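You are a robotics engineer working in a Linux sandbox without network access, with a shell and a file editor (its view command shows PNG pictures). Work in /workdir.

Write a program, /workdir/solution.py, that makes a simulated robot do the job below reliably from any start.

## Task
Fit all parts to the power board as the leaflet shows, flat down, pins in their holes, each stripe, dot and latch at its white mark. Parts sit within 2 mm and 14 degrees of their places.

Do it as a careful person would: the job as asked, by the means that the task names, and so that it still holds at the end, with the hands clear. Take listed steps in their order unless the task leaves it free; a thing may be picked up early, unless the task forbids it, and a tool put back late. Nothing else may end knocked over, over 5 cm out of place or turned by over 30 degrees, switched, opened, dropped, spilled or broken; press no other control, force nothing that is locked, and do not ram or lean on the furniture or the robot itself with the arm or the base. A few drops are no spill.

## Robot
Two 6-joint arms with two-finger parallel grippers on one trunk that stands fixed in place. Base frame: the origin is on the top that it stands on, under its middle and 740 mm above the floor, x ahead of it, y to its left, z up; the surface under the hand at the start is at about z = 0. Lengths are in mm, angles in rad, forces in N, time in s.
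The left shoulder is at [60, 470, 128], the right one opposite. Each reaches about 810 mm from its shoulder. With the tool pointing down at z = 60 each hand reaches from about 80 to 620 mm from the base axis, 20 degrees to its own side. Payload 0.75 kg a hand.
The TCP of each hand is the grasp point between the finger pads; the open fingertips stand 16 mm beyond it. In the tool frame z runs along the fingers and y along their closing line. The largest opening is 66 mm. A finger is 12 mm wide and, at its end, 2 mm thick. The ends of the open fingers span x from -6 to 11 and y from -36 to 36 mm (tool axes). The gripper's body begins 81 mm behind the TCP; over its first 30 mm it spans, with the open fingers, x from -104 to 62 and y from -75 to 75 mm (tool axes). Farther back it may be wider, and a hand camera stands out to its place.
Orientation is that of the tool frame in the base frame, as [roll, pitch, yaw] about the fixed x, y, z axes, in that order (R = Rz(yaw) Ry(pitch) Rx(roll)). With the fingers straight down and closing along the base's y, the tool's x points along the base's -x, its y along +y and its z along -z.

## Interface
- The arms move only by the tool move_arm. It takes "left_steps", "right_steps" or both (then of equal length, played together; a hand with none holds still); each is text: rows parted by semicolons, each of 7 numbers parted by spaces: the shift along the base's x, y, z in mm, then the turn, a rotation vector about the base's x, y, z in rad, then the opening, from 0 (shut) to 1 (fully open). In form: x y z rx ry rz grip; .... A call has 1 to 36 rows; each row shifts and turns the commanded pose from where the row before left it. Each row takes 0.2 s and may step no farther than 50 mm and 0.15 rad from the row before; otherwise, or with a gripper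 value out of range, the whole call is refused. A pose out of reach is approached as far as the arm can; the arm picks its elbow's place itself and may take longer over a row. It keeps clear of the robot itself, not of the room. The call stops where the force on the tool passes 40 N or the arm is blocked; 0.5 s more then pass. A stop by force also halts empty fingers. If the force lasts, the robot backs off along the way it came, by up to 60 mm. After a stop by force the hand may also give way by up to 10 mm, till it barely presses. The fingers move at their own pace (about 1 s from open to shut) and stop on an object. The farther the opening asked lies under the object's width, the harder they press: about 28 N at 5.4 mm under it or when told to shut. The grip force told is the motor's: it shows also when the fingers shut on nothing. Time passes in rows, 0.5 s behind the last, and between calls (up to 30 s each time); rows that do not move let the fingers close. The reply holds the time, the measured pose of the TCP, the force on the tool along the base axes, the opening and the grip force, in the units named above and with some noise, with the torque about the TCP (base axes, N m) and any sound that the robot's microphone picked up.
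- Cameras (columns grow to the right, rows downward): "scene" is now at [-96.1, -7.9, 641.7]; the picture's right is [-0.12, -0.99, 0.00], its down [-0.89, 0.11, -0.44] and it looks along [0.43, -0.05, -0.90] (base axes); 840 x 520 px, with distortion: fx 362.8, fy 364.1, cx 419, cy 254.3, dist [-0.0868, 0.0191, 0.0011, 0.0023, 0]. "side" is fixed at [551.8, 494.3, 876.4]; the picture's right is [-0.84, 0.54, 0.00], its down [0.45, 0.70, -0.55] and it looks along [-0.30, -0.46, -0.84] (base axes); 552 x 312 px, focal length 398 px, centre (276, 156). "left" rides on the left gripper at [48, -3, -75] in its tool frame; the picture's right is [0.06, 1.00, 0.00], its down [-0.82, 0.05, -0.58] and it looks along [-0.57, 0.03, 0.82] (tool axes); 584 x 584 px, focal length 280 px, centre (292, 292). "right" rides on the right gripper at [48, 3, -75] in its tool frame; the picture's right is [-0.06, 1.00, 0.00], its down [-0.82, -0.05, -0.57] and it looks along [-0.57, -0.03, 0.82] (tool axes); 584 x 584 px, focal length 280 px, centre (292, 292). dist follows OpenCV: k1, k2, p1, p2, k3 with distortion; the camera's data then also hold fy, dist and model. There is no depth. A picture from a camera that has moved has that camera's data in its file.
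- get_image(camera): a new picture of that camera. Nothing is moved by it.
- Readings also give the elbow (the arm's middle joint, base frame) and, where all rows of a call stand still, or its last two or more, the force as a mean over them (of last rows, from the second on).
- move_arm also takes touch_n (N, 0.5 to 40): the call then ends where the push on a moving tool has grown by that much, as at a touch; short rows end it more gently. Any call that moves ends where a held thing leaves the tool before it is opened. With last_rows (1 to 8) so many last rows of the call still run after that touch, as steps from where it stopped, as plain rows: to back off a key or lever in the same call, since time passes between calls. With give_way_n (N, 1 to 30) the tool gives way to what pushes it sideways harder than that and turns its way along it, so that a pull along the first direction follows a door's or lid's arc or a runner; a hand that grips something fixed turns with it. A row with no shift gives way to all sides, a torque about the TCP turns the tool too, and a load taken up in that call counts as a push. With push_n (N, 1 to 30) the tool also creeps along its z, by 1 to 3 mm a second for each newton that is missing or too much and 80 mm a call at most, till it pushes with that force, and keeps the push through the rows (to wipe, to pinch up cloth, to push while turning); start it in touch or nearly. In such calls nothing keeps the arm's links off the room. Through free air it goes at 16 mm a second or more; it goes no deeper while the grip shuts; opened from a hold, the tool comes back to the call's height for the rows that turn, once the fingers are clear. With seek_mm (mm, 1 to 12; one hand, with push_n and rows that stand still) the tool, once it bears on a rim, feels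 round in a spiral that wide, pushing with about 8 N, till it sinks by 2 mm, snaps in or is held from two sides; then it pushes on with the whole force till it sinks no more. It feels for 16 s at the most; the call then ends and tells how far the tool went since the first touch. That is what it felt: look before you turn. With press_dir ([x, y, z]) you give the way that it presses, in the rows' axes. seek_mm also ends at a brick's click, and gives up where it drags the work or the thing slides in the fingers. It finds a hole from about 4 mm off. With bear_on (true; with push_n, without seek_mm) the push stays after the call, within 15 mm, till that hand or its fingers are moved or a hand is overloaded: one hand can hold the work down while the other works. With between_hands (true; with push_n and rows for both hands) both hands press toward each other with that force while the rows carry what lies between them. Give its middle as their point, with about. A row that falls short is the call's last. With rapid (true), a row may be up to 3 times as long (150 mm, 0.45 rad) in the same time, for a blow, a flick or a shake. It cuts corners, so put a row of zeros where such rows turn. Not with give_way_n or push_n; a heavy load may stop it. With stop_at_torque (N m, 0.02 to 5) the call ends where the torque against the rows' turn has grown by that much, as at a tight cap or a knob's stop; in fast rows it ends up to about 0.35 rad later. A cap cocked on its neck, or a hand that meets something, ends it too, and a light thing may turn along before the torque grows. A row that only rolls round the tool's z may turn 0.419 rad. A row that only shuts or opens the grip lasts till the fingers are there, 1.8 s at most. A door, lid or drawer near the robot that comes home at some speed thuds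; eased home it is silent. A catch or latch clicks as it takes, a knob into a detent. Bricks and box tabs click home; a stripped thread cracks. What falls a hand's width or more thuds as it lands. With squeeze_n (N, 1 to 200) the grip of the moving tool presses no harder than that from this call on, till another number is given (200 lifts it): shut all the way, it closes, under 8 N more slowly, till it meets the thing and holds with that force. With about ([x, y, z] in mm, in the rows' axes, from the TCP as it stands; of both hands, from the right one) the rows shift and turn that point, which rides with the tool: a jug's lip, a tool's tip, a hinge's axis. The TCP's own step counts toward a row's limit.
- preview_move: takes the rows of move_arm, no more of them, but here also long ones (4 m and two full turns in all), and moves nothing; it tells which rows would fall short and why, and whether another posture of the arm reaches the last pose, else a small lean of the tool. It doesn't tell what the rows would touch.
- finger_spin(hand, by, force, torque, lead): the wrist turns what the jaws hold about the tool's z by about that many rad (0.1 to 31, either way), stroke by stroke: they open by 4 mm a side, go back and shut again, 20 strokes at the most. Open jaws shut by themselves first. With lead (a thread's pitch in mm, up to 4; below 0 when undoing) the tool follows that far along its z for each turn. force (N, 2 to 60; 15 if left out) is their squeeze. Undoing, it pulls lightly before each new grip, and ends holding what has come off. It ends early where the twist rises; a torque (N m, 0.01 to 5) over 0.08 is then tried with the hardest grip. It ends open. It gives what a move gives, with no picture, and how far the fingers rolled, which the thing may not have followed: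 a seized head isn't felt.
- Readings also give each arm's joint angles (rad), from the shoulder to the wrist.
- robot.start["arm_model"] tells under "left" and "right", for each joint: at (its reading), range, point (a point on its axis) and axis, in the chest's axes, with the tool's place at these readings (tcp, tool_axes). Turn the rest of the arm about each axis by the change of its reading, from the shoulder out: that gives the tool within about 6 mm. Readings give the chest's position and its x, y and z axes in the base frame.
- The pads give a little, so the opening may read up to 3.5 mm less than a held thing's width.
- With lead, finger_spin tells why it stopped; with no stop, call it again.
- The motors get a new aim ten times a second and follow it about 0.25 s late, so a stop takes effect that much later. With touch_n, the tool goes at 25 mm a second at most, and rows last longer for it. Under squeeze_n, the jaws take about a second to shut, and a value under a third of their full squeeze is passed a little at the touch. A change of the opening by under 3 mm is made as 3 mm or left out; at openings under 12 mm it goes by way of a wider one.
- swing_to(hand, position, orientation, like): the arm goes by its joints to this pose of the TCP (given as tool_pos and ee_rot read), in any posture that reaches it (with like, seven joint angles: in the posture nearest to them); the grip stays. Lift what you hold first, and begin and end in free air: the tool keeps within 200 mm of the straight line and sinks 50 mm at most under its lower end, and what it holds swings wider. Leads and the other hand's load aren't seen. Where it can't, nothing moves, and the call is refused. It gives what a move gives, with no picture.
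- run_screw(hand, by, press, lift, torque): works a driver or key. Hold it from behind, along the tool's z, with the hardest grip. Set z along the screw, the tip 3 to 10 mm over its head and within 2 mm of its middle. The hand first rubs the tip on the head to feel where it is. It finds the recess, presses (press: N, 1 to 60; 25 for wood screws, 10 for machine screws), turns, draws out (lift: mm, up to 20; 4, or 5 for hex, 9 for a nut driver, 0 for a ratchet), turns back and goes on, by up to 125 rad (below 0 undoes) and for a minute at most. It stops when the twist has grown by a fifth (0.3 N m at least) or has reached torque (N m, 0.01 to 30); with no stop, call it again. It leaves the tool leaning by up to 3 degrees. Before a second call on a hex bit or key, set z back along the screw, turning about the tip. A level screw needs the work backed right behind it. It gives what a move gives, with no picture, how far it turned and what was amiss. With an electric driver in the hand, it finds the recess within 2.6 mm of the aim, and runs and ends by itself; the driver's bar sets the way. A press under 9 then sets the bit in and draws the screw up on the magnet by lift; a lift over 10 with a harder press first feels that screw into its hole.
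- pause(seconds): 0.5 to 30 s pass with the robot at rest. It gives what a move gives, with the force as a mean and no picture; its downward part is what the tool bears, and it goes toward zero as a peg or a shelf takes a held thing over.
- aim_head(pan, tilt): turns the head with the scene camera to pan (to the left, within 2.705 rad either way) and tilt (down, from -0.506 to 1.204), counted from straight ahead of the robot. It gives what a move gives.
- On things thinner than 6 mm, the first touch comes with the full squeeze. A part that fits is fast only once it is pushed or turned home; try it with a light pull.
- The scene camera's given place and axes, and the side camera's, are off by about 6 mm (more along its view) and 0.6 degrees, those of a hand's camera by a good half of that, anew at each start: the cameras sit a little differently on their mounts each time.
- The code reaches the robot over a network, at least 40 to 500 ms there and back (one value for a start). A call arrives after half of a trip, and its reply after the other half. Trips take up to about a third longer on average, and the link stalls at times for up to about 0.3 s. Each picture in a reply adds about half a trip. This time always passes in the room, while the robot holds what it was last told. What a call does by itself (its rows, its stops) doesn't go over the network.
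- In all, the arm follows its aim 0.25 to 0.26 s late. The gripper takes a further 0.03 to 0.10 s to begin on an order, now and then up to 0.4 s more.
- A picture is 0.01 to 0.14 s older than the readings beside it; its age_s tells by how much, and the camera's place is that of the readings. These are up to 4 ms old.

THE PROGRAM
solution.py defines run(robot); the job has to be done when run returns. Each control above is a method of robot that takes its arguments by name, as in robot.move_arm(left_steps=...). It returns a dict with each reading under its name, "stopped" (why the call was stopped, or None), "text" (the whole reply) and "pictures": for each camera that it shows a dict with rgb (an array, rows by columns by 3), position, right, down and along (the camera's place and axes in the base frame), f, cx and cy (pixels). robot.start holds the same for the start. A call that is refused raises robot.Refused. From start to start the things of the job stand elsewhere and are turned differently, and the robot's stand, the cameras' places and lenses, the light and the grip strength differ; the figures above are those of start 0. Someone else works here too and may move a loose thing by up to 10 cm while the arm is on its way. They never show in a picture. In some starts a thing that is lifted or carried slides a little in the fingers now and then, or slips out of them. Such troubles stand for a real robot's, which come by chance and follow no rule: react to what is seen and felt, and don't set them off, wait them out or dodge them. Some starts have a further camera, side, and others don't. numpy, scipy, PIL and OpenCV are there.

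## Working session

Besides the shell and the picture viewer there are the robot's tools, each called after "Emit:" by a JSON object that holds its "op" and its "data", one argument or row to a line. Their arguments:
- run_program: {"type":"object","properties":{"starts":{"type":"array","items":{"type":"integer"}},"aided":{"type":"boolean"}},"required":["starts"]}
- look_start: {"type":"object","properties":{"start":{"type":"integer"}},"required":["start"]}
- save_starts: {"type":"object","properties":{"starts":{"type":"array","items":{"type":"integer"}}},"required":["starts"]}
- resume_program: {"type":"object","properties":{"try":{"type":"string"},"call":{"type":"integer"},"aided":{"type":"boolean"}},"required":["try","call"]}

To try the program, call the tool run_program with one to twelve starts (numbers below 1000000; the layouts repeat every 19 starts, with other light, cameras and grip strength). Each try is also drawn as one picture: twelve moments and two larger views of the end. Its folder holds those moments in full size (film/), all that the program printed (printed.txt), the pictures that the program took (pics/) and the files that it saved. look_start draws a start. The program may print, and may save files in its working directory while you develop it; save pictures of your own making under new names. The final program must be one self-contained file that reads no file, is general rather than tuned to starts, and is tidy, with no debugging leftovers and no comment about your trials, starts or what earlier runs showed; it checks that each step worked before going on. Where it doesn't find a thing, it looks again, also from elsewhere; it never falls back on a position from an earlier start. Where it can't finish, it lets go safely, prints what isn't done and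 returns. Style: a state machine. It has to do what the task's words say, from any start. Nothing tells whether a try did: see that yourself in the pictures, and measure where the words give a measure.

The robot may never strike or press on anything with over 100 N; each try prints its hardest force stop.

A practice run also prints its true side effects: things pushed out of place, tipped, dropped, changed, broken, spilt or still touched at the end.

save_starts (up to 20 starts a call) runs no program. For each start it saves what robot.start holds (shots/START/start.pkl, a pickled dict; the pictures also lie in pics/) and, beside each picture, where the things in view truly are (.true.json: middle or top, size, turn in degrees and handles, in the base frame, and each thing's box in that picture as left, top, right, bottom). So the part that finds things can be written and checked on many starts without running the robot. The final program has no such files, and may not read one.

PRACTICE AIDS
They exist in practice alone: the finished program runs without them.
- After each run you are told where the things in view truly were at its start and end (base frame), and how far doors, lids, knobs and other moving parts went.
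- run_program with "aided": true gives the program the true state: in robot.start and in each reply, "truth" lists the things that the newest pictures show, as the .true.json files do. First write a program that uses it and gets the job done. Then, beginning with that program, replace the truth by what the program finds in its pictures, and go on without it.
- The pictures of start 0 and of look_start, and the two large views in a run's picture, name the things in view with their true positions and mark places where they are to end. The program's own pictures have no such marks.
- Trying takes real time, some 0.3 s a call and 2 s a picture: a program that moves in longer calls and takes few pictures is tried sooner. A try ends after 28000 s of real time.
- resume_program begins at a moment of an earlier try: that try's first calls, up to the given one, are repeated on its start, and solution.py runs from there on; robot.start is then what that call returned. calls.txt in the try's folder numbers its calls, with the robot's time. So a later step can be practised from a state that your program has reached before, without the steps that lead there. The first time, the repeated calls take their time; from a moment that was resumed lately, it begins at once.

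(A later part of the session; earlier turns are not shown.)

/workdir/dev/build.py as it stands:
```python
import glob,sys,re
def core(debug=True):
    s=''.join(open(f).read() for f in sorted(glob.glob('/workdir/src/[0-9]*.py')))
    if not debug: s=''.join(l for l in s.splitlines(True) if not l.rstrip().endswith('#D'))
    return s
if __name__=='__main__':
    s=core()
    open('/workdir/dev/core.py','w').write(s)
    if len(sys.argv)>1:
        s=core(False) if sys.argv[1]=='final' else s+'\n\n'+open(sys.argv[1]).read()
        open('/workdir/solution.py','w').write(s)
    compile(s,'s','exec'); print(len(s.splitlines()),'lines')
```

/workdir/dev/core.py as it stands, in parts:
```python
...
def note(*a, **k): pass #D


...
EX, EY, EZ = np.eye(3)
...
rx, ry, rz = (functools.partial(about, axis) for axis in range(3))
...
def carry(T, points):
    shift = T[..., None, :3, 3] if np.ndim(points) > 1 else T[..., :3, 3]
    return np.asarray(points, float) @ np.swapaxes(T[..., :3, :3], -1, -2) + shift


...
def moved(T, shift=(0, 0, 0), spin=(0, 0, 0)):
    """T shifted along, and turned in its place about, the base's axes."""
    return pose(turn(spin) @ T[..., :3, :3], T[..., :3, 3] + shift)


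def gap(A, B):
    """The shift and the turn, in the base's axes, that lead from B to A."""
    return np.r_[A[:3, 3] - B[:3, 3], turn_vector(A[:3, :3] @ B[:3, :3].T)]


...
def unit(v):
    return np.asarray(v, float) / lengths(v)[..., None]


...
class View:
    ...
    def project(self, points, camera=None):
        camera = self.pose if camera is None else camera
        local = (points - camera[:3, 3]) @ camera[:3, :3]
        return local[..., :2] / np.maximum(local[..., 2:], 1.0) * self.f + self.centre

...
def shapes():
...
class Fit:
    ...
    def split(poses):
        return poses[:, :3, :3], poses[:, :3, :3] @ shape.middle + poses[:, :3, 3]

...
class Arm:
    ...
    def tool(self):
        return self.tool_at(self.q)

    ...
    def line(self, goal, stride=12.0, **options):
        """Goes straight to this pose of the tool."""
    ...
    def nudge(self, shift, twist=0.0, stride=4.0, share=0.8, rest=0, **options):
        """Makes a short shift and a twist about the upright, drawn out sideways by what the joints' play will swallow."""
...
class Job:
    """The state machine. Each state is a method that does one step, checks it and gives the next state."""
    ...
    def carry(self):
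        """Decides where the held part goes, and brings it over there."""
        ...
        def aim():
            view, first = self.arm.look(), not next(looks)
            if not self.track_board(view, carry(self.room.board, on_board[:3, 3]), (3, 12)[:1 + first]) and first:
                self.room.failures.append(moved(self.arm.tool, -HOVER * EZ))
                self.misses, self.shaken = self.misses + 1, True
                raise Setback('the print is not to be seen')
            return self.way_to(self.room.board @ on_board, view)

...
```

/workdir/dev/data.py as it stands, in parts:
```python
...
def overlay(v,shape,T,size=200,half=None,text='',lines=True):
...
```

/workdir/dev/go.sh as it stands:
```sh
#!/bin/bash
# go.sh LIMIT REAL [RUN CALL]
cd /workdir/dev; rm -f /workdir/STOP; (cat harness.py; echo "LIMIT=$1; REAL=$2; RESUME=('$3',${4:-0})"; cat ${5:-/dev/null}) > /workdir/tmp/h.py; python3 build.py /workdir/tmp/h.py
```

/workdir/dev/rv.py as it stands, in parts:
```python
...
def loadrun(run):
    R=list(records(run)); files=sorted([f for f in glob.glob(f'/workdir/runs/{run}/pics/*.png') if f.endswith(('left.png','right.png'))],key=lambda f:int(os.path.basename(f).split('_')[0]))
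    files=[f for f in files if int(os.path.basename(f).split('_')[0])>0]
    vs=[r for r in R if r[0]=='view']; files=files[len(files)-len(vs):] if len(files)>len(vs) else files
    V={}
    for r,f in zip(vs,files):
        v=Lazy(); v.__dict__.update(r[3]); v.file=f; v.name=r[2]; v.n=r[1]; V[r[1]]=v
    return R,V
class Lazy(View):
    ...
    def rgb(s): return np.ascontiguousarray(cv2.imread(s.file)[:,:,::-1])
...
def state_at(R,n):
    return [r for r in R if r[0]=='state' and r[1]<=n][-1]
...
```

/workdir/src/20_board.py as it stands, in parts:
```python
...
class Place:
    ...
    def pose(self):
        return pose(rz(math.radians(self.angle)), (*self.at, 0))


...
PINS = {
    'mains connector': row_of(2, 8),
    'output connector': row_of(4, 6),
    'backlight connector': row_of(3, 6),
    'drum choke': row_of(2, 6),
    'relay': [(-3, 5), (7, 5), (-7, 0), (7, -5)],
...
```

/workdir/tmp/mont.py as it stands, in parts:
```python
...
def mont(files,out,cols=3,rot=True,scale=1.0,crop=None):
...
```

View /workdir/tmp/a.png

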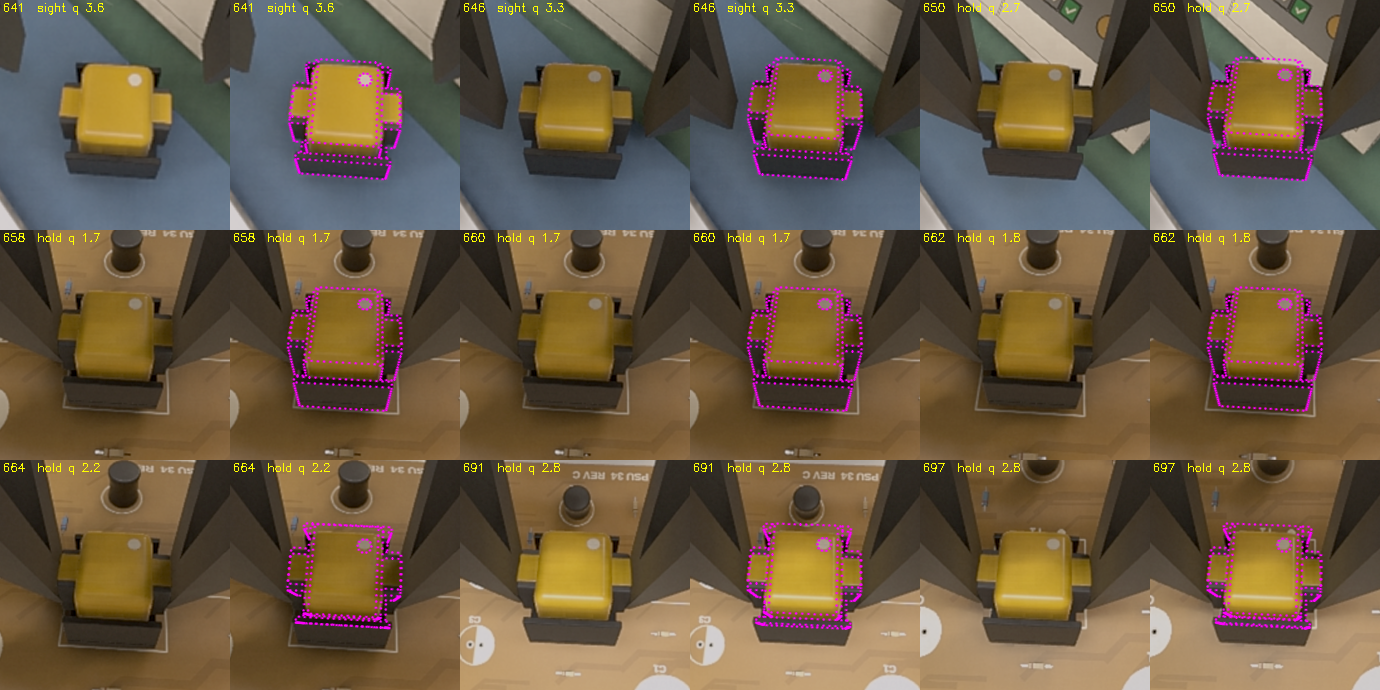

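```bash
cd /workdir; for s in 19 37 23 20 21 22 24 27; do sed -E 's/[][]/ /g' runs/022_start$s/out.txt | awk -v s=$s '/==/{st=$3; pl=$4} $2=="hold"{n++; h=$0; q=$4; d=sqrt($5^2+$6^2+$7^2); v=$5" "$6" "$7" | "$8" "$9" "$10; if(d>1.2) printf "%s %s %s %s HOLD q%s %s\n",s,$1,st,pl,q,v} $2=="slip?"{m++; if($4>q+0.5) printf "%s %s %s %s   WIDE q%s->%s %s %s %s | %s %s %s\n",s,$1,st,pl,q,$4,$5,$6,$7,$8,$9,$10} END{print s, n, m}'; done | head -90
```

```text
19 337 lift CN3   WIDE q0.4->1.1 -2.7 0.3 -0.9 | 0.6 -21.5 0.8
19 62 11
37 22 15
23 171 67
20 335 stand L2   WIDE q0.8->1.4 -0.7 -0. 4.7 | 0.6 2.5 0.5
20 355 stand L2   WIDE q-1.7->-0.4 -1.6 0.2 -0.4 | -0.7 -22.5 0.9
20 495 stand L2   WIDE q0.0->0.7 2.2 0.2 -1.9 | -3.3 17.9 -2.5
20 497 stand L2   WIDE q0.3->0.9 2.1 0.2 -1.7 | -2.6 17.9 -2.
20 528 stand L2   WIDE q0.4->1.4 1.4 0. 0.6 | 0.1 3.1 -0.3
20 179 89
21 368 lift L2   WIDE q0.9->2.1 0.6 0.2 5.2 | 0.1 5.2 0.6
21 665 lift T1   WIDE q2.4->3.5 -1.8 0. -2. | 0.5 -1.9 0.1
21 116 35
22 557 lift CX2 HOLD q2.9 -0.2 -1.3 -0.1 | -0.2 0. -0.
22 557 lift CX2   WIDE q2.9->3.7 -1.1 -2. -3.1 | -2.2 3.8 0.9
22 154 52
24 274 lift CN3   WIDE q2.2->4.5 -3.3 -0.2 -0.9 | -0.6 4. 2.3
24 107 54
27 206 131
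```

```bash
cd /workdir/dev; export PYTHONPATH=.:$PYTHONPATH; cat > ../tmp/h1.py <<'EOF'
from rv import *
ims=[]
for s,ns in ((21,(365,368,370,660,665,667)),(22,(553,557,559)),(24,(271,274,276)),(20,(326,335,355,497,528,530))):
    run=f'022_start{s}'; R,V=loadrun(run)
    for n in ns:
        r=[r for r in R if r[0]=='fit' and r[1]<=n][-1]; kind,T,k=r[3]; v=V[r[1]]
        ims+=[overlay(v,shapes()[kind],T,200,shapes()[kind].radius+9,text=f'{s} {v.n} {r[2][:14]}',lines=l) for l in (0,1)]
mont(ims,'/workdir/tmp/a.png',6,False)
EOF
python3 ../tmp/h1.py
```

```text
(no output)
```

View /workdir/tmp/a.png

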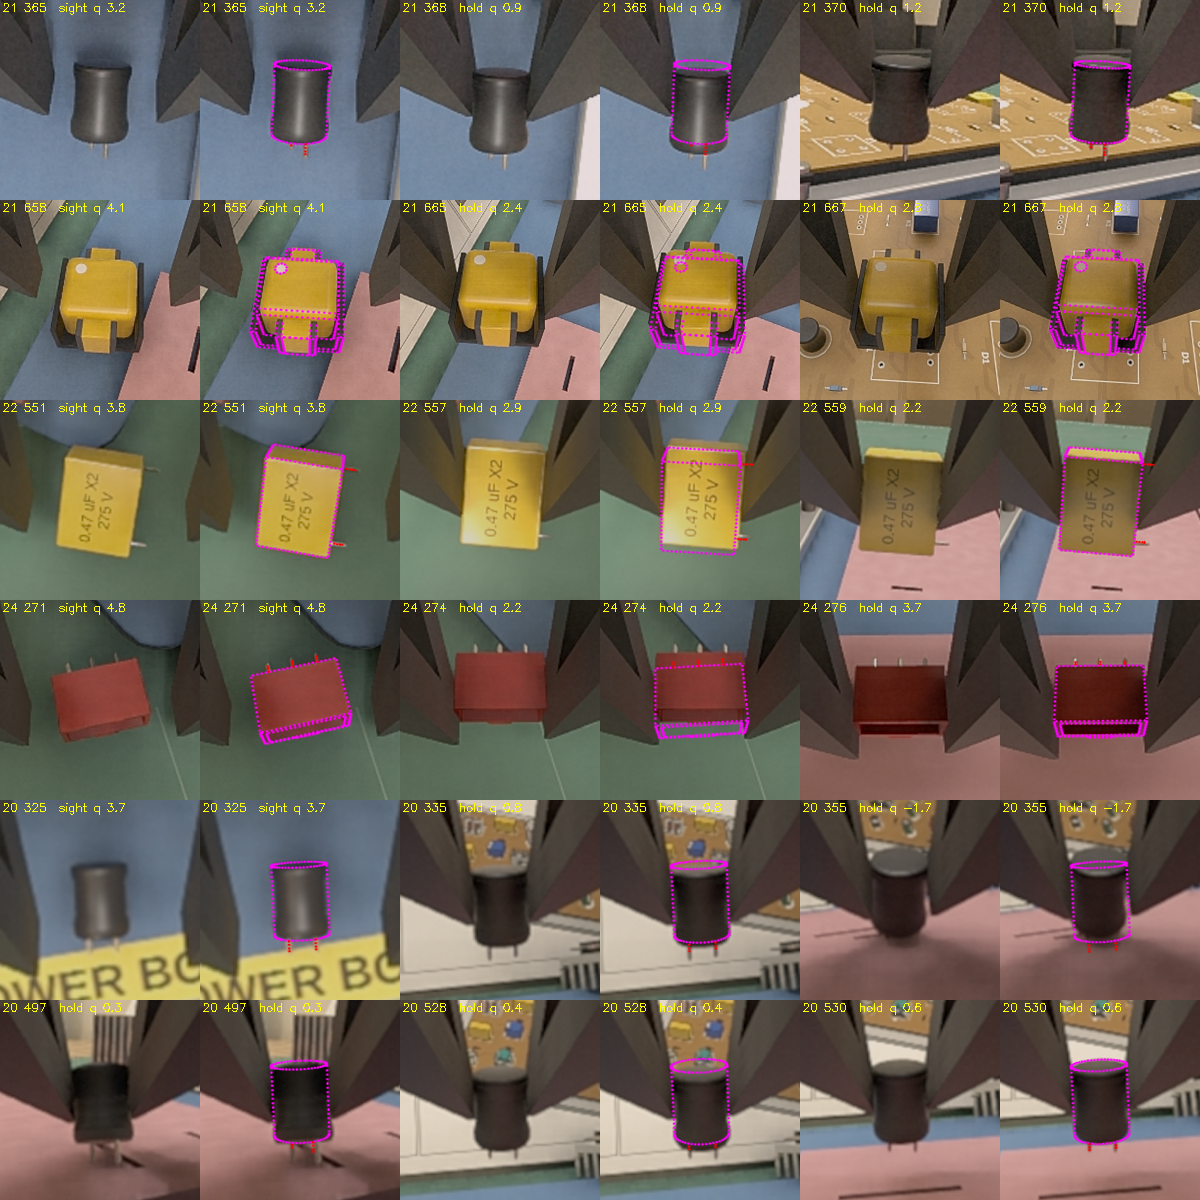

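```bash
cd /workdir; cat > dev/lg.sh <<'EOF'
#!/bin/bash
# lg.sh RUN FROM TO
awk -v a=$2 -v b=$3 '$1>=a && $1<=b' /workdir/runs/$1/out.txt | grep -v -E " (lifted|opened) " | sed -E 's/ +/ /g; s/\[ /[/g; s/np.float64//g; s/array//g; s/ cpu=.*//' | awk '/ hold /{h=$4; next} / slip\? /{h=h">"$4; next} / board /{b=$3; next} / miss /{print $0, "q",h,b; b=""; next} / == /{printf "%s%s ",$3,($3=="examine"?" "$4:""); next} {print}' | cut -c1-170
EOF
chmod +x dev/lg.sh; dev/lg.sh 022_start20 315 440; dev/lg.sh 022_start27 232 290
```

```text
317 CHECK CN3 q 4.3 tight 4.2 [0.3 -0.2 -0.1 0. -0. 0.3] [0.3 -0.2 -0.9 -1.8 0.5 0.1]
choose examine L2 323 examined drum choke q 3.6 last 4.0 tilt 91 [243.7 -35. 15.1] moved [0.8 -0.5 0.6] 0
grasp 323 plan right cost 14.5 rest 1 open 23.3 closing [-1. 0.1 0. ] tilt 41
325 sight q 3.7 [0.2 -0.2 -0. -0.5 0.1 -0. ]
327 sight q 3.8 [-0.1 -0. -0. 0. -0. -0.2]
329 arrived [0.2 0.9 -1.1] [-0.1 -0.1 0.8] dz 1.0 [2.2 2. 2.5]
330 sight q 3.8 [0. 0.1 -0. 0.4 -0. -0.4]
331 shut 11.5 of 12.3 32.0
lift 333 spin [-126.5 -130.8 -140.6 -12.4 -3. -5.4 0. -2.5 -5.4 -128.9 -107.6 -123.6]
carry 333 carry cost 10.3 rest 1 [438.3 -220.1 14. ]
stand 335 miss [4.9 -0.2 37.5 0.4 2.8 -1.1] [-4.7 -4.6 1.6] q 0.8>1.4 
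337 miss [0.1 0.4 17.1 0. 0.3 -0.2] [2. 0.6 2.7] q 0.6>0.7 
339 miss [-0.1 0.4 9.3 -0.1 0.2 -0.1] [2.9 0.7 3.2] q 0.5>0.6 
341 miss [0.1 0.1 3.4 -0.2 -0.1 0.3] [0.5 1.2 4.7] q -0.2>-0.0 
343 miss [0.2 0.3 3.2 -0.1 -0.3 0.5] [1. -0.4 6.5] q -0.5>-0.3 
345 miss [-0.2 0.2 3.1 -0.1 -0.6 0.5] [4.2 2.3 7.7] q -0.3>-0.2 
347 miss [-0.4 0.3 3. -0.2 -0.7 0.6] [3.9 4.5 8. ] q -0.1>-0.1 
349 miss [-0.7 0.5 3.2 -0.5 -0.5 0.5] [-1.4 -3.8 8.4] q -0.1>-0.1 
351 miss [1.8 2.4 3.3 -0.5 -1.5 16.3] [5.5 6.2 7.4] q -0.1>-0.1 
353 miss [0.7 2.4 3. -0.3 -1.3 16.8] [4.5 6. 9. ] q -0.5>-0.4 
355 miss [-7.5 -0.7 1.2 -0.1 -0.3 -15.2] [-1.1 -3.4 6.6] q -1.7>-0.4 
355 in after 7
choose examine L2 366 examined drum choke q 3.3 last 3.7 tilt 94 [417.4 -222.7 20.4] moved [-13.2 -2.5 -2.3] 103
grasp 366 plan right cost 14.0 rest 1 open 23.3 closing [-0.6 -0.8 0. ] tilt 44
368 sight q 3.1 [-0.3 0.2 -0. -0.1 0. -0. ]
370 sight q 3.2 [0. 0.5 -0. 0. 0. 0.9]
372 arrived [-0.6 0. 0.3] [-0.3 0. -0.8] dz -0.7 [0.2 2.5 3.2]
373 sight q 3.1 [0.2 0.1 0. 0. 0. 0.3]
374 shut 11.5 of 12.3 31.6
lift 376 spin [-22. -48.2 -16.7 -37.7 -40.3 -10.3 -42.4 0. -19.5 -37.9 -34.7 -50.1]
carry 376 carry cost 10.4 rest 1 [428.3 143.1 14. ]
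stand 378 miss [-1.4 1.6 37.2 -0.6 -0. 0.9] [-6.3 -14.7 1.5] q 0.4>0.5 
380 miss [1.4 -0.9 17.4 0.2 -0.2 0.9] [0.9 3.8 2.2] q 0.5>0.7 
382 miss [1. -0.3 7.7 0.2 -0.2 0.5] [2. 3.5 3.6] q 0.3>0.3 
384 miss [1. 0.5 5.3 0.5 -0.3 0.6] [2.2 3.6 3.9] q -0.3>-0.4 
386 miss [1. 0.5 5. 0.4 -0.7 0.2] [1.5 1.6 7.1] q -0.3>-0.4 
388 miss [1.3 0.6 4.9 0.3 -0.9 0.5] [4.9 10.3 6.6] q -0.2>-0.1 
390 miss [1.1 0.5 4.9 0.4 -1. 0.5] [6.2 11. 6.5] q -0.2>-0.2 
392 miss [0.8 0.8 4.7 0.5 -0.7 0.4] [-4.8 -15. 6.8] q -0.4>-0.4 
394 miss [1.8 2.8 4.6 0.8 -1.3 16.4] [5. 8.7 6.8] q 0.0>0.1 
396 miss [2. 2.6 4.7 1. -1.7 17.4] [8.5 14.6 7.3] q -0.2>-0.2 
398 miss [-3.1 -3.5 4.7 0.7 -0.7 -15.3] [-4.8 -17.2 7.3] q -0.2>-0.2 
400 miss [-2. -0.4 4.8 0.3 -0.5 -15.6] [-7.4 -17.1 6.1] q 0.1>0.2 
402 miss [-1.2 1.3 4.8 0.3 -1.4 31.7] [-1.8 -4.4 7.3] q 0.0>0.2 
404 miss [-0.9 1.6 4.9 0.5 -1.5 32.5] [0.3 0.5 8.1] q 0.2>0.3 
404 SETBACK stand no straight way
recover carry 407 carry cost 10.4 rest 1 [428.3 143.1 14. ]
stand 409 miss [4.8 -1.6 41.6 -0.5 -0.4 2.5] [-8. -15.2 0.3] q 0.5>0.9 
411 miss [-1.2 0.4 16.9 0.2 0. 0.5] [-1.4 -2.2 2.1] q 0.1>0.5 
413 miss [-1.3 -0. 8.8 0.2 -0.1 0.3] [1.5 3.8 3.1] q 0.3>0.6 
415 miss [-0.5 1.5 5. 0.5 -0. -1.4] [-7.2 -14.7 5.9] q -0.2>-0.0 
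417 miss [0.7 2.2 4.9 0.7 -0.6 -0.3] [3.3 10.6 7.3] q -0.1>0.1 
419 miss [0.5 2. 4.7 0.9 -0.7 -1. ] [5.4 12.1 9.3] q -0.1>0.2 
421 miss [0.5 1.4 4.7 1.1 -0.7 -0.6] [6.1 15.9 7.5] q 0.2>0.4 
423 miss [0.3 1.1 4.7 1.3 -0.7 -0.7] [6.1 14.5 8.1] q -0.2>-0.1 
425 miss [0.6 1.6 4.9 1.4 -1.4 15.6] [4.8 11.9 7.6] q 0.0>0.1 
427 miss [0.5 1.5 4.9 1.5 -1.4 15.8] [4.8 13.2 8. ] q -0.2>-0.1 
429 miss [-1.2 -4.7 4.7 0.9 -0.3 -16.2] [-5.5 -15.3 7.5] q 0.1>0.3 
431 miss [0.2 -1.9 4.8 0.5 -0.3 -17.2] [-3.7 -8. 6.7] q -0.0>0.1 
433 miss [-0.2 0.1 5. 0.7 -1.7 31. ] [-0.9 -0.4 6.7] q 0.3>0.5 
435 miss [0.1 0.5 4.9 1. -1.8 30.5] [7.1 9. 6.7] q 0.4>0.6 
435 SETBACK stand no straight way
recover carry 438 carry cost 10.4 rest 1 [428.3 143.1 14. ]
stand 440 miss [1.9 -1.3 41.8 -0.2 -0.3 2.2] [-7.1 -15.8 0.4] q 0.5>0.7 
237 examined backlight connector q 4.7 last 4.7 tilt 70 [218.7 -413.4 7.4] moved [-0.5 0.8 -0.7] 7
grasp 237 plan right cost 7.5 rest 1 open 30.9 closing [1. -0. 0.] tilt 50
239 sight q 5.2 [0.1 1. -0. -0.2 -0. -0.1]
241 sight q 4.6 [-0.2 0.6 -0. -0. -0. 0.1]
243 arrived [0.8 1.1 -0.5] [-0.5 0.5 -0.4] dz -0.3 [-1.7 -5.2 3. ]
244 sight q 3.9 [-0.4 1.2 -0.1 -0. -0. -0.1]
245 shut 18.7 of 19.9 33.4
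lift carry 247 carry cost 3.8 rest 1 [387.2 -337.3 14. ]
stand 250 miss [-3.8 -0.2 40. 0.5 1. 0.4] [1.4 0.3 3.7] q 3.3 
252 miss [1.2 -0.8 17.3 -0.1 0.3 0.1] [1.6 0.4 4.2] q 2.9>2.8 
254 miss [0.7 -0.3 7.4 -0. 0.3 0.3] [1.6 0.3 3.9] q 2.9>2.8 
256 miss [0.9 -0.1 2.2 0.1 -0. 0. ] [0.5 0.3 4.5] q 2.8>2.8 
258 miss [1.1 0.3 2.1 0.2 -0.2 -0.1] [-0.9 0. 10.4] q 2.8>2.6 
260 miss [1. 0.4 2.1 0.2 -0.2 -0.1] [3.8 1. 8.4] q 2.8>2.7 
262 miss [1. 0.4 2. 0.2 -0.2 0.2] [4. 3.4 7.1] q 2.8>2.7 
264 miss [0.8 0.3 2.1 0.2 -0.3 0. ] [4.7 1.4 9.1] q 2.7>2.7 
266 miss [0.6 0.2 2.1 0.2 -0.3 0.2] [6.1 4.2 7. ] q 2.7>2.6 
268 miss [0.9 0.3 2.1 0.2 -0.3 0.1] [-5.9 -3.5 6.4] q 2.7>2.6 
270 miss [0.3 0.4 2.1 0.3 -0.5 -0. ] [8.2 2.8 8.7] q 2.7>2.6 
272 miss [0.4 0.2 2.1 0.3 -0.3 0.4] [-7.2 -0.7 5.6] q 2.8>2.7 
274 miss [0.6 0.1 2. 0.3 -0.4 0. ] [4.8 1.7 6.9] q 2.7>2.7 
276 miss [0.4 -0. 1.9 0.3 -0.3 0.3] [6.3 4.8 8.9] q 2.8>2.8 
278 miss [0.4 0. 1.9 0.3 -0.4 0.1] [-5.6 -2.5 6.2] q 2.7>2.6 
280 miss [-0.3 0.1 2. 0.3 -0.4 -0.1] [9.1 1.8 7.7] q 2.7>2.6 
282 miss [0.4 0.2 1.9 0.2 -0.3 0.4] [-7.3 -1.6 6.2] q 2.6>2.5 
284 miss [0.4 0.5 1.9 0.3 -0.5 -0. ] [7.3 0.9 9.5] q 2.6>2.6 
284 SETBACK stand the pins did not drop in
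recover carry 287 carry cost 5.0 rest 1 [217.2 -334.9 14. ]
stand 289 miss [-1.7 0.8 41.5 0.1 -1.2 0.1] [6.1 2.9 -1.8] q 2.7>2.9 
```

```bash
cd /workdir/dev; export PYTHONPATH=.:$PYTHONPATH; cat > ../tmp/h2.py <<'EOF'
from rv import *
run=sys.argv[1]; R,V=loadrun(run); ims=[]
for n in map(int,sys.argv[2:]):
    r=[r for r in R if r[0]=='fit' and r[1]<=n][-1]; kind,T,k=r[3]; v=V[r[1]]; st=state_at(R,n)[4]
    end=st['step']['end']; c=v.project(end[:3,3]*.5+T[:3,3]*.5); half=int(26*v.f/((end[:3,3]-v.pose[:3,3])@v.pose[:3,2])); S=340/(2*half)
    M=np.array([[-S,0,170+S*c[0]],[0,-S,170+S*c[1]]]); im=cv2.warpAffine(v.rgb[:,:,::-1],M,(340,340),flags=cv2.INTER_CUBIC)
    im=(255*(im/255.)**.7).astype(np.uint8); px=lambda P:(v.project(P)@M[:,:2].T+M[:,2])
    for P,h in st['slits']:
        for p in px(carry(P,np.array([[-h[0]+1.2,0,0],[0,0,0],[h[0]-1.2,0,0]]))): 
            if abs(p).max()<1e4: cv2.circle(im,tuple(p.astype(int)),2,(0,255,0),-1)
    for p in px(carry(T,np.c_[PINS[kind],-4*np.ones(len(PINS[kind]))])): cv2.circle(im,tuple(p.astype(int)),2,(255,255,0),-1)
    cv2.putText(im,str(v.n),(3,14),0,.5,(0,255,255)); ims.append(im)
mont(ims,'/workdir/tmp/a.png',4,False)
EOF
python3 ../tmp/h2.py 022_start27 250 252 254 256 270 289 291 293 295 389 391 395; ./lg.sh 022_start27 286 305;  ./lg.sh 022_start27 323 400
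```

```text
carry 287 carry cost 5.0 rest 1 [217.2 -334.9 14. ]
stand 289 miss [-1.7 0.8 41.5 0.1 -1.2 0.1] [6.1 2.9 -1.8] q 2.7>2.9 
291 miss [0.7 -0.2 15.6 0.4 0.2 0. ] [1.6 0.4 3.5] q 2.6>2.6 
293 miss [0.4 1.3 7.5 0.4 0.5 -0.2] [1. 0.3 4.3] q 2.6>2.7 
295 miss [0.4 1.5 6.4 0.8 0.5 0.1] [-1.5 -2.1 20.2] q 2.6>2.7 
297 miss [-0.2 -0.8 4.6 0.6 0.5 -0. ] [1.3 -0.2 3.5] q 2.6>2.8 
299 miss [0.1 -0.5 2.7 0.3 0.9 -0.3] [-5.2 -4. 7.7] q 2.6>2.7 
301 miss [0.5 -0. 2.4 0.2 1.2 -0.2] [-9.5 -4.5 10. ] q 2.8>2.8 
303 miss [0.4 0.7 2.8 0. 1.2 -0.2] [-9.3 -8.4 7.1] q 2.7>2.8 
305 miss [0.6 0.5 2.7 0.1 1.3 -0.2] [5.7 2.8 7.4] q 2.7>2.8 
323 miss [0.1 0.6 2.6 0.2 1. -0.3] [5.6 -1.1 8.9] q 2.6>2.6 
323 SETBACK stand the pins did not drop in
recover carry 326 carry cost inf final [145.4 -54.1 24. ]
set_down 328 miss [-1.3 -2. 41.7 0.1 0.4 0.1] [1.3 1.8 3.2] q 4.0 
330 miss [0.5 1.2 10.9 -0.1 -0.1 0.1] [1. 0.4 4.1] q 4.0 
332 down [-0.2 1. -0.1 0.7 0.4 0.3] [0.1 1.6 4. ]
choose resurvey 364 station moved [-0.2 1.1 -0.2]
survey 366 slits [-1. -0.8] 0.40 0.38
366 slits [0.2 -1.1] -0.05 0.29
choose examine CN3 373 examined backlight connector q 4.3 last 4.1 tilt 69 [218.7 -412.3 7.5] moved [0.8 -2.7 0.3] 1
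grasp 373 plan right cost 10.9 rest 1 open 30.9 closing [1. -0. 0.] tilt 49
376 sight q 5.2 [0.2 1.3 -0. -0.1 -0. -0.2]
378 sight q 4.7 [-0.2 0.9 -0. -0.1 -0. 0.1]
380 arrived [2. -1.8 2.2] [-0.4 0.5 -0.4] dz -3.0 [-3.4 -1.7 7.2]
381 sight q 3.9 [-0.1 1.5 -0.1 -0.1 -0. 0.1]
382 shut 18.7 of 19.9 33.0
lift carry 384 carry cost 7.1 rest 1 [386.7 -336.9 14. ]
stand 387 miss [-2.9 -3.3 37. 0.2 0.5 0.1] [2. -0.6 1.9] q 3.2>3.0 119
389 miss [1.1 1.6 19.2 0.5 0.6 0.3] [1.2 0.5 3.1] q 2.8>2.6 
391 miss [0.2 0.2 8.6 0.6 0.6 0.8] [0.1 1.6 4.5] q 2.7>2.6 
393 miss [-0.1 0.5 1.9 0.8 1.3 0.9] [0.6 0.3 4.3] q 2.7>2.6 
395 miss [0.4 0.6 2. 0.8 1. 1. ] [-0.2 1.8 8.2] q 2.8>2.7 
397 miss [0.5 0.5 1.9 0.8 0.8 1. ] [3. 2.2 8.5] q 2.7>2.6 
399 miss [0.7 0.4 1.9 0.8 0.8 1.3] [1.3 3.3 6.8] q 2.8>2.6 
```

View /workdir/tmp/a.png

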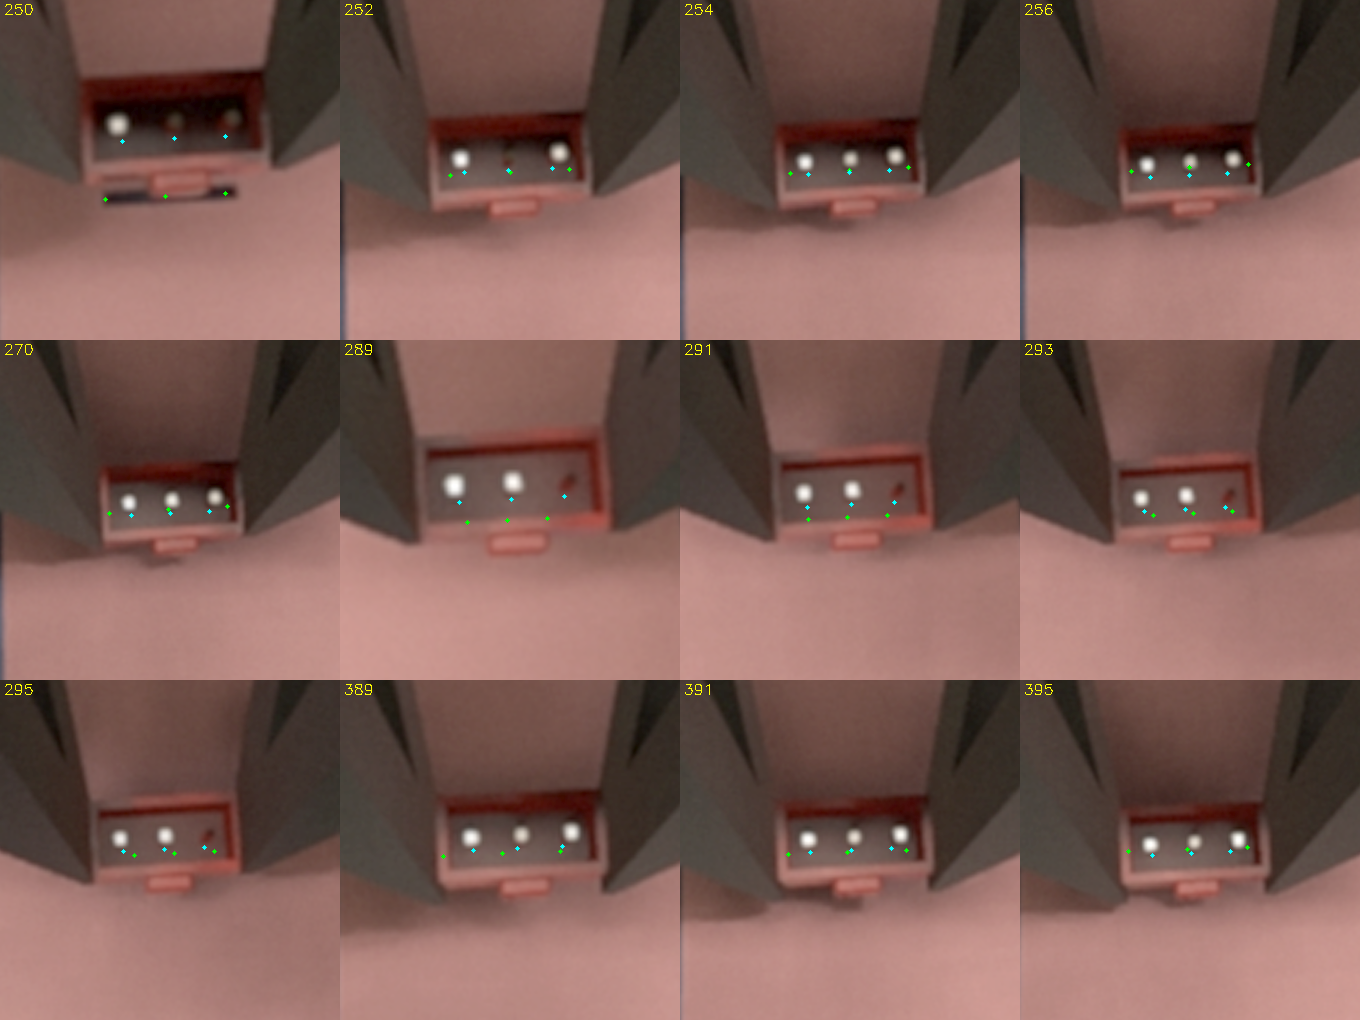

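```bash
cd /workdir; for s in 19 37 23 20 21 22 24 27; do echo -n "$s: "; sed -E 's/[][]/ /g' runs/022_start$s/out.txt | awk '/==/{st=$3; pl=$4; k=0; top=""} $2=="carry"{w=$(NF-2)","$(NF-1)} $2=="miss"{k++; z=$5; if(k==5)top=z} /in after|did not drop/{if(st=="stand") printf "%s(%s) %s>%s%s  ",pl,w,top,z,($2=="in"?"":"X")}'; echo; done; echo; for s in 19 37 23 20 21 22 24 27; do echo -n "$s: "; sed -E 's/[][]/ /g' runs/022_start$s/out.txt | awk '/==/{st=$3; pl=$4; k=0; top=""} $2=="miss"{k++; z=$5; if(k==5)top=z} /in after|did not drop/{if(st=="insert") printf "%s %s>%s%s  ",pl,top,z,($2=="in"?"":"X")}'; echo; done; grep -h calibrated runs/022_start27/out.txt
```

```text
19: CN1(217.6,243.2) -0.4>-0.4  CN2(388.2,-173.6) -1.1>-1.1  CN3(375.5,188.4) 2.6>2.5X  CN3(303.,296.8) 2.6>2.4X  
37: CN2(398.4,-171.1) -1.1>-1.1  
23: CN1(433.,255.8) -1.3>-1.3  CN2(439.1,-325.4) -0.5>-0.5  CN3(439.1,-325.4) -0.9>-0.9  L2(269.1,-327.) -0.6>-0.6  CX1(433.,255.8) -0.3>-0.3  C3(439.1,-325.4) -0.6>-0.6  C4(268.1,-219.) 3.5>-0.4  C5(269.1,-327.) -1.4>-1.4  
20: CN1(269.8,195.8) 3.4>3.3X  CN1(439.4,253.7) -1.>-1.  CN3(445.3,-220.1) -1.5>-1.5  L2(438.3,-220.1) 3.2>1.2  L2(445.3,-220.1) 4.4>0.5  CX1(439.6,253.7) -0.4>-0.4  
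21: CN3(439.5,-170.7) -1.4>-1.4  L2(423.1,192.5) 2.7>-1.3  CX1(434.4,303.) -0.1>-0.1  
22: CN1(215.,246.2) 0.>0.  CN2(386.4,-278.) >1.1  CN3(386.4,-278.) 2.8>-1.3  L2(216.4,-278.2) >0.7  CX1(384.3,303.8) -0.1>-0.1  CX2(214.6,246.6) 0.1>0.1  
24: CN1(441.3,251.8) -1.3>-1.3  CN2(444.3,-221.4) -0.5>-0.5  CN2(444.3,-221.4) -1.2>-1.2  CN3(444.3,-221.4) -0.9>-0.9  L2(271.7,-329.1) 4.3>-1.6  
27: CN1(217.2,-334.9) -0.6>-0.6  CN2(387.2,-337.3) -1.4>-1.4  CN3(387.2,-337.3) 2.1>1.9X  CN3(217.2,-334.9) 4.6>2.6X  CN3(386.7,-336.9) 2.>1.8X  CN3(216.8,-334.6) 2.6>2.4X  CN3(386.4,-336.1) -1.7>-1.7  L2(222.4,188.9) >-0.3  CX1(392.7,244.6) 0.3>0.3  CX2(392.7,244.6) 0.2>0.2  

19: CN1 -0.9>-0.9  CN2 -1.>-1.  
37: CN1 -0.6>-0.6  CN2 1.9>-2.7  
23: CN1 -0.9>-0.9  CN2 -1.4>-1.4  CN3 2.6>-0.3  L2 -0.8>-0.8  K1 -0.8>-0.8  L1 0.4>0.4  CX1 3.3>-1.3  CX2 1.1>1.1  T1 4.1>-0.5  T2 5.1>0.7  C2 2.>-2.4  C3 2.6>-1.8  C4 -2.6>-2.6  C5 -1.2>-1.2  
20: CN1 -1.5>-1.5  CN2 -1.8>-1.8  CN3 -0.7>-0.7  L2 -0.7>-0.7  K1 -1.2>-1.2  L1 -0.1>-0.1  CX1 >0.8  CX2 -0.9>-0.9  T1 >1.  
21: CN1 -1.6>-1.6  CN2 4.>4.X  CN2 3.7>-0.2  CN3 -2.4>-2.4  L2 1.9>0.8  K1 3.1>-1.1  L1 >0.7  CX1 -0.7>-0.7  CX2 3.>-1.  T1 -0.6>-0.6  
22: CN1 -0.8>-0.8  CN2 -1.1>-1.1  CN3 -1.6>-1.6  L2 -1.>-1.  K1 -1.>-1.  L1 0.3>0.3  CX1 -1.1>-1.1  CX2 -0.3>-0.3  T1 3.6>4.1X  T1 7.5>7.3X  T1 5.2>1.2  T2 0.4>0.4  C2 2.>1.4  
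24: CN1 -1.>-1.  CN2 -0.9>-0.9  CN3 -0.9>-0.9  L2 3.8>-0.5  K1 -1.>-1.  L1 >1.1  CX1 1.>1.  
27: CN1 3.9>0.3  CN2 >1.1  CN3 -2.7>-2.7  L2 -1.1>-1.1  K1 >1.1  L1 >0.9  CX1 3.>-1.2  CX2 3.2>-0.8  T1 4.7>0.7  
20 calibrated left [0.5 0.5 0.9 0.8 0.4 0.5 0.9 0.7]
51 calibrated right [0.5 0.5 0.9 0.8 0.5 0.5 0.9 0.7 0.5 1.5 2.1 0.7 1.3 0.4 1.4 0.7]
```

```bash
cd /workdir/dev; export PYTHONPATH=.:$PYTHONPATH; cat > ../tmp/h3.py <<'EOF'
from rv import *
import re
rows=[]
for run in sys.argv[1:]:
    R,V=loadrun(run); st=None; ms=[]
    for l in open(f'/workdir/runs/{run}/out.txt'):
        w=l.replace('[',' ').replace(']',' ').split()
        if len(w)<2 or not w[0].isdigit(): continue
        if w[1]=='==': st,pl=w[2],w[3] if len(w)>3 else ''; ms=[]
        if w[1]=='miss': ms.append((int(w[0]),np.array(w[2:8],float)))
        if st in('insert','stand') and (w[1]=='in' or 'did not drop' in l):
            T=V[ms[-1][0]].tool; y=unit(T[:3,1]*(1,1,0)); x=np.cross(y,[0,0,-1])
            f=lambda m:'%5.1f %5.1f'%(m[:3]@x,m[:3]@y)
            rows.append((st,pl,'%s %4d tilt %2.0f first %s last %s z %4.1f n %d %s'%(run[-2:],ms[-1][0],np.degrees(np.arccos(-T[2,2])),f(ms[3][1]),f(ms[-1][1]),ms[-1][1][2],len(ms)-4,'' if w[1]=='in' else 'X')))
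for r in sorted(rows): print(r[0][0],*r[1:])
EOF
python3 ../tmp/h3.py 022_start{19,37,23,20,21,22,24,27} | awk '{printf "%s%s", $0, (NR%2?"   |   ":"\n")}' | sed 's/tilt//g; s/first//g; s/last/>/g'
```

```text
i C2 22  867  10    0.6   0.6 >  -0.7  -0.4 z  1.4 n 5    |   i C2 23  756   1    0.8  -0.3 >  -1.4  -0.0 z -2.4 n 2 
i C3 23  905   1    0.0  -0.8 >   0.1   0.2 z -1.8 n 2    |   i C4 23  973   1   -0.4   0.6 >  -0.4  -0.0 z -2.6 n 1 
i C5 23 1065   1   -0.1  -0.3 >   0.1   0.3 z -1.2 n 1    |   i CN1 19  124   2    0.7  -0.9 >  -0.1   0.5 z -0.9 n 1 
i CN1 20  207   1   -0.4  -0.6 >   0.9  -0.5 z -1.5 n 1    |   i CN1 21   93   8   -0.1   0.5 >  -0.1  -0.5 z -1.6 n 1 
i CN1 22  154   2    0.9  -0.4 >   0.5  -0.7 z -0.8 n 1    |   i CN1 23  150   0    0.3  -0.5 >   0.5   0.6 z -0.9 n 1 
i CN1 24  125   2    0.4  -0.1 >  -0.5  -0.5 z -1.0 n 1    |   i CN1 27  159   1    1.5   2.3 >  -1.4  -0.5 z  0.3 n 5 
i CN1 37   93   1    0.4   0.3 >  -0.4   0.4 z -0.6 n 1    |   i CN2 19  191   1    0.2   0.1 >  -0.8  -0.6 z -1.0 n 1 
i CN2 20  243   1   -0.2  -0.0 >   0.1   0.0 z -1.8 n 1    |   i CN2 21  196   3    0.5  -0.5 >  -0.1   0.3 z  4.0 n 14 X
i CN2 21  221   3    0.2  -0.0 >  -1.2  -0.3 z -0.2 n 7    |   i CN2 22  220   1   -0.8  -0.1 >   0.3  -0.0 z -1.1 n 1 
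i CN2 23  243   2   -0.2  -0.6 >   0.1   0.0 z -1.4 n 1    |   i CN2 24  250   1   -0.3   0.3 >   0.5  -0.5 z -0.9 n 1 
i CN2 27  223   0   -0.4   0.0 >  -0.4   0.0 z  1.1 n 0    |   i CN2 37  188   1    0.5  -0.1 >  -0.7   0.6 z -2.7 n 2 
i CN3 20  309   0    0.6   0.3 >   0.3  -0.1 z -0.7 n 1    |   i CN3 21  319   0   -0.5  -0.1 >  -0.3  -0.1 z -2.4 n 1 
i CN3 22  288   0   -0.1   0.2 >   0.1  -0.6 z -1.6 n 1    |   i CN3 23  317   1    0.6  -1.0 >  -1.1  -0.1 z -0.3 n 5 
i CN3 24  341   1   -0.7   0.6 >  -0.1  -0.1 z -0.9 n 1    |   i CN3 27  564  10   -0.8  -0.7 >  -0.9   0.5 z -2.7 n 1 
i CX1 20  715   0   -0.0   0.2 >  -0.0   0.2 z  0.8 n 0    |   i CX1 21  601   1    0.9   0.5 >  -0.9   0.1 z -0.7 n 1 
i CX1 22  532   1    0.2   0.0 >   0.1  -0.6 z -1.1 n 1    |   i CX1 23  551   0   -0.4  -1.7 >   0.4   0.3 z -1.3 n 4 
i CX1 24  692   0   -0.2   0.4 >  -0.4  -0.1 z  1.0 n 1    |   i CX1 27  902   2    0.3   1.0 >  -0.6  -0.3 z -1.2 n 4 
i CX2 20  750   0   -0.3  -0.0 >   0.4  -0.6 z -0.9 n 1    |   i CX2 21  640   4    0.9   1.3 >   0.1   0.4 z -1.0 n 3 
i CX2 22  625   0   -0.2  -0.1 >  -0.2   0.0 z -0.3 n 1    |   i CX2 23  586   1   -0.8   1.2 >   0.1   0.0 z  1.1 n 1 
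i CX2 27 1008   8   -1.1  -2.1 >  -1.2  -0.6 z -0.8 n 8    |   i K1 20  616   0    0.1   0.2 >   0.1  -0.6 z -1.2 n 1 
i K1 21  475   2    0.4  -1.0 >  -1.2  -0.4 z -1.1 n 9    |   i K1 22  399   0   -0.2   0.4 >   0.3  -0.2 z -1.0 n 1 
i K1 23  444  21   -0.5  -0.0 >  -0.4   0.4 z -0.8 n 1    |   i K1 24  549   1   -0.5   0.5 >  -1.0  -0.6 z -1.0 n 1 
i K1 27  715   0    0.2  -0.2 >   0.2  -0.2 z  1.1 n 0    |   i L1 20  651   1   -0.4  -0.1 >  -0.8  -0.2 z -0.1 n 1 
i L1 21  509   1    0.7  -0.4 >   0.7  -0.4 z  0.7 n 0    |   i L1 22  466   0    0.2   0.2 >   0.5  -0.4 z  0.3 n 1 
i L1 23  479   1    1.1   0.1 >  -0.2  -0.3 z  0.4 n 1    |   i L1 24  634   0   -0.1  -0.3 >  -0.1  -0.3 z  1.1 n 0 
i L1 27  801   0    0.6   0.3 >   0.6   0.3 z  0.9 n 0    |   i L2 20  580   1   -0.6  -0.2 >  -0.5  -0.1 z -0.7 n 1 
i L2 21  424   0   -0.4  -0.0 >  -0.4   0.2 z  0.8 n 2    |   i L2 22  354   1   -0.6   0.3 >  -0.4  -0.7 z -1.0 n 1 
i L2 23  408   1   -0.3  -0.3 >   0.1  -0.0 z -0.8 n 1    |   i L2 24  461   0    0.5  -0.4 >  -0.4   0.1 z -0.5 n 5 
i L2 27  655  10    0.2   0.7 >   0.5  -0.2 z -1.1 n 1    |   i T1 20  811   1   -0.5   0.2 >  -0.5   0.2 z  1.0 n 0 
i T1 21  675   0   -1.2   0.1 >  -0.7  -0.7 z -0.6 n 1    |   i T1 22  686   3    1.9   0.9 >   0.5   1.9 z  4.1 n 14 X
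i T1 22  725  20    1.3   0.5 >   0.2   0.4 z  7.3 n 14 X   |   i T1 22  769   3   -0.1   1.7 >   0.7  -0.5 z  1.2 n 3 
i T1 23  678   2   -0.7  -1.9 >  -0.6  -0.1 z -0.5 n 3    |   i T1 27 1049  11    0.6   1.3 >  -0.5   0.4 z  0.7 n 4 
i T2 22  805  10   -0.2   0.2 >  -0.3   0.3 z  0.4 n 1    |   i T2 23  719   9   -1.5   0.9 >   0.8  -0.5 z  0.7 n 3 
s C3 23  871  43    1.7   0.5 >   0.2  -0.1 z -0.6 n 1    |   s C4 23  941  48    2.5  -2.3 >   0.6   1.1 z -0.4 n 2 
s C5 23 1033  44    0.1  -0.0 >   0.7   0.2 z -1.4 n 1    |   s CN1 19   92  39   -0.3   0.4 >  -0.3   0.4 z -0.4 n 1 
s CN1 20  130  36   -0.2   0.5 >  -0.1   0.2 z  3.3 n 14 X   |   s CN1 20  143  36    0.6   0.1 >   0.8   0.1 z -1.0 n 1 
s CN1 22  122  44   -1.5   1.2 >   0.1  -0.1 z  0.0 n 1    |   s CN1 23  118  50   -1.0   1.8 >  -0.7   0.8 z -1.3 n 1 
s CN1 24   93  53    0.6  -0.2 >   0.1  -1.0 z -1.3 n 1    |   s CN1 27  119  45   -0.2   0.1 >  -0.0  -0.4 z -0.6 n 1 
s CN2 19  159  52    0.0   0.2 >  -1.3   0.6 z -1.1 n 1    |   s CN2 22  187  43    4.1  -0.6 >   4.1  -0.6 z  1.1 n 0 
s CN2 23  211  46    0.8   1.0 >  -1.1   0.6 z -0.5 n 1    |   s CN2 24  160  44   -0.6  -0.7 >   0.6  -0.6 z -0.5 n 1 
s CN2 24  218  50   -0.4  -0.1 >  -0.9   0.5 z -1.2 n 1    |   s CN2 27  193  49    1.2   1.5 >  -1.0   0.5 z -1.4 n 1 
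s CN2 37  154  39   -0.8  -0.1 >  -0.2   0.7 z -1.1 n 1    |   s CN3 19  373  30   -0.5   1.0 >   0.5  -0.4 z  2.5 n 14 X
s CN3 19  413  30   -0.1  -0.2 >  -0.4   0.5 z  2.4 n 14 X   |   s CN3 20  277  44   -0.2  -0.0 >   1.4  -1.2 z -1.5 n 1 
s CN3 21  287  38   -0.4   0.2 >  -1.4   0.6 z -1.4 n 1    |   s CN3 22  256  39    1.8  -1.7 >  -1.0   1.7 z -1.3 n 2 
s CN3 23  277  31   -0.4  -1.0 >  -0.7  -0.0 z -0.9 n 1    |   s CN3 24  309  29    0.4   0.3 >   0.2   0.3 z -0.9 n 1 
s CN3 27  284  20    0.9   0.1 >   0.4  -0.5 z  1.9 n 14 X   |   s CN3 27  323  21   -0.4   1.5 >  -0.1   0.6 z  2.6 n 14 X
s CN3 27  421  22   -0.1  -0.5 >   0.3  -0.5 z  1.8 n 14 X   |   s CN3 27  460  23   -1.0   0.1 >   0.3   0.2 z  2.4 n 14 X
s CN3 27  532  30    0.1  -1.2 >  -1.6  -0.4 z -1.7 n 1    |   s CX1 20  685  38   -0.3   0.1 >   0.7   0.3 z -0.4 n 1 
s CX1 21  569  50   -0.1  -0.0 >   0.2  -0.2 z -0.1 n 1    |   s CX1 22  500  45   -1.8   2.4 >  -1.1  -0.8 z -0.1 n 1 
s CX1 23  513  49    1.0  -1.2 >   0.3  -1.2 z -0.3 n 1    |   s CX1 27  864  45   -0.2  -1.7 >  -1.8  -1.7 z  0.3 n 1 
s CX2 22  593  49    1.8   1.0 >  -0.6   0.9 z  0.1 n 1    |   s CX2 27  962  45    0.1  -0.3 >  -1.8  -1.4 z  0.2 n 1 
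s L2 20  355  53   -0.1   0.1 >   6.8  -3.3 z  1.2 n 7    |   s L2 20  548  48   -0.5  -0.2 >   1.9  -2.1 z  0.5 n 7 
s L2 21  390  55    0.1   0.5 >   1.0  -5.4 z -1.3 n 7    |   s L2 22  322  50   -0.5   0.2 >  -0.5   0.2 z  0.7 n 0 
s L2 23  376  50   -2.3  -0.6 >  -1.9   0.0 z -0.6 n 1    |   s L2 24  421  50   -0.9   0.7 >   2.5   1.4 z -1.6 n 11 
s L2 27  622  49   -1.0  -1.5 >  -1.0  -1.5 z -0.3 n 0    |   
```

```bash
cd /workdir/dev; grep "== stand" ../runs/022_start27/out.txt | head -4; cat > e5.py <<'EOF'
def feed(self, aim):
    arm, down = self.arm, [0,0,-1]
    y=unit(arm.tool[:3,1]*(1,1,0)); x=np.cross(y,[0,0,-1]); off=-9*x
    arm.line(moved(aim()[0], 17*EZ+off))
    for h in (9,4): arm.nudge(aim()[1]+h*EZ+off)
    for push in (1,2,4,1):
        for k in range(7):
            way=gap(self.step.end,arm.tool@self.hold)[:3]
            want=way*(1,1,0)+off+2*rz(2.6*k)[:,0]; before=arm.tool
            arm.nudge(want,stride=0.7,rest=4,push_n=push,press_dir=down)
            note('slide',push,want[:2],'got',(arm.tool-before)[:3,3],'z %.1f'%(gap(arm.tool@self.hold,self.step.end)[2]),arm.force)
    for k in range(9):
        way=gap(self.step.end,arm.tool@self.hold)[:3]
        want=way*(1,1,0)+(-6+1.2*k)*x; before=arm.tool
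        arm.nudge(want,stride=0.7,rest=4,push_n=1,press_dir=down)
        m=gap(arm.tool@self.hold,self.step.end)[:3]
        note('cross',want[:2],'got',(arm.tool-before)[:3,3],'at %.1f %.1f z %.1f'%(m@x,m@y,m[2]),arm.force)
    aim()
    raise SystemExit
Job.feed=feed
EOF
./go.sh 99 2700 022_start27 249 e5.py
```

```text
110 == stand CN1 t=203 cpu=46 real=362
184 == stand CN2 t=315 cpu=51 real=538
249 == stand CN3 t=414 cpu=55 real=672
288 == stand CN3 t=483 cpu=58 real=825
2476 lines
```

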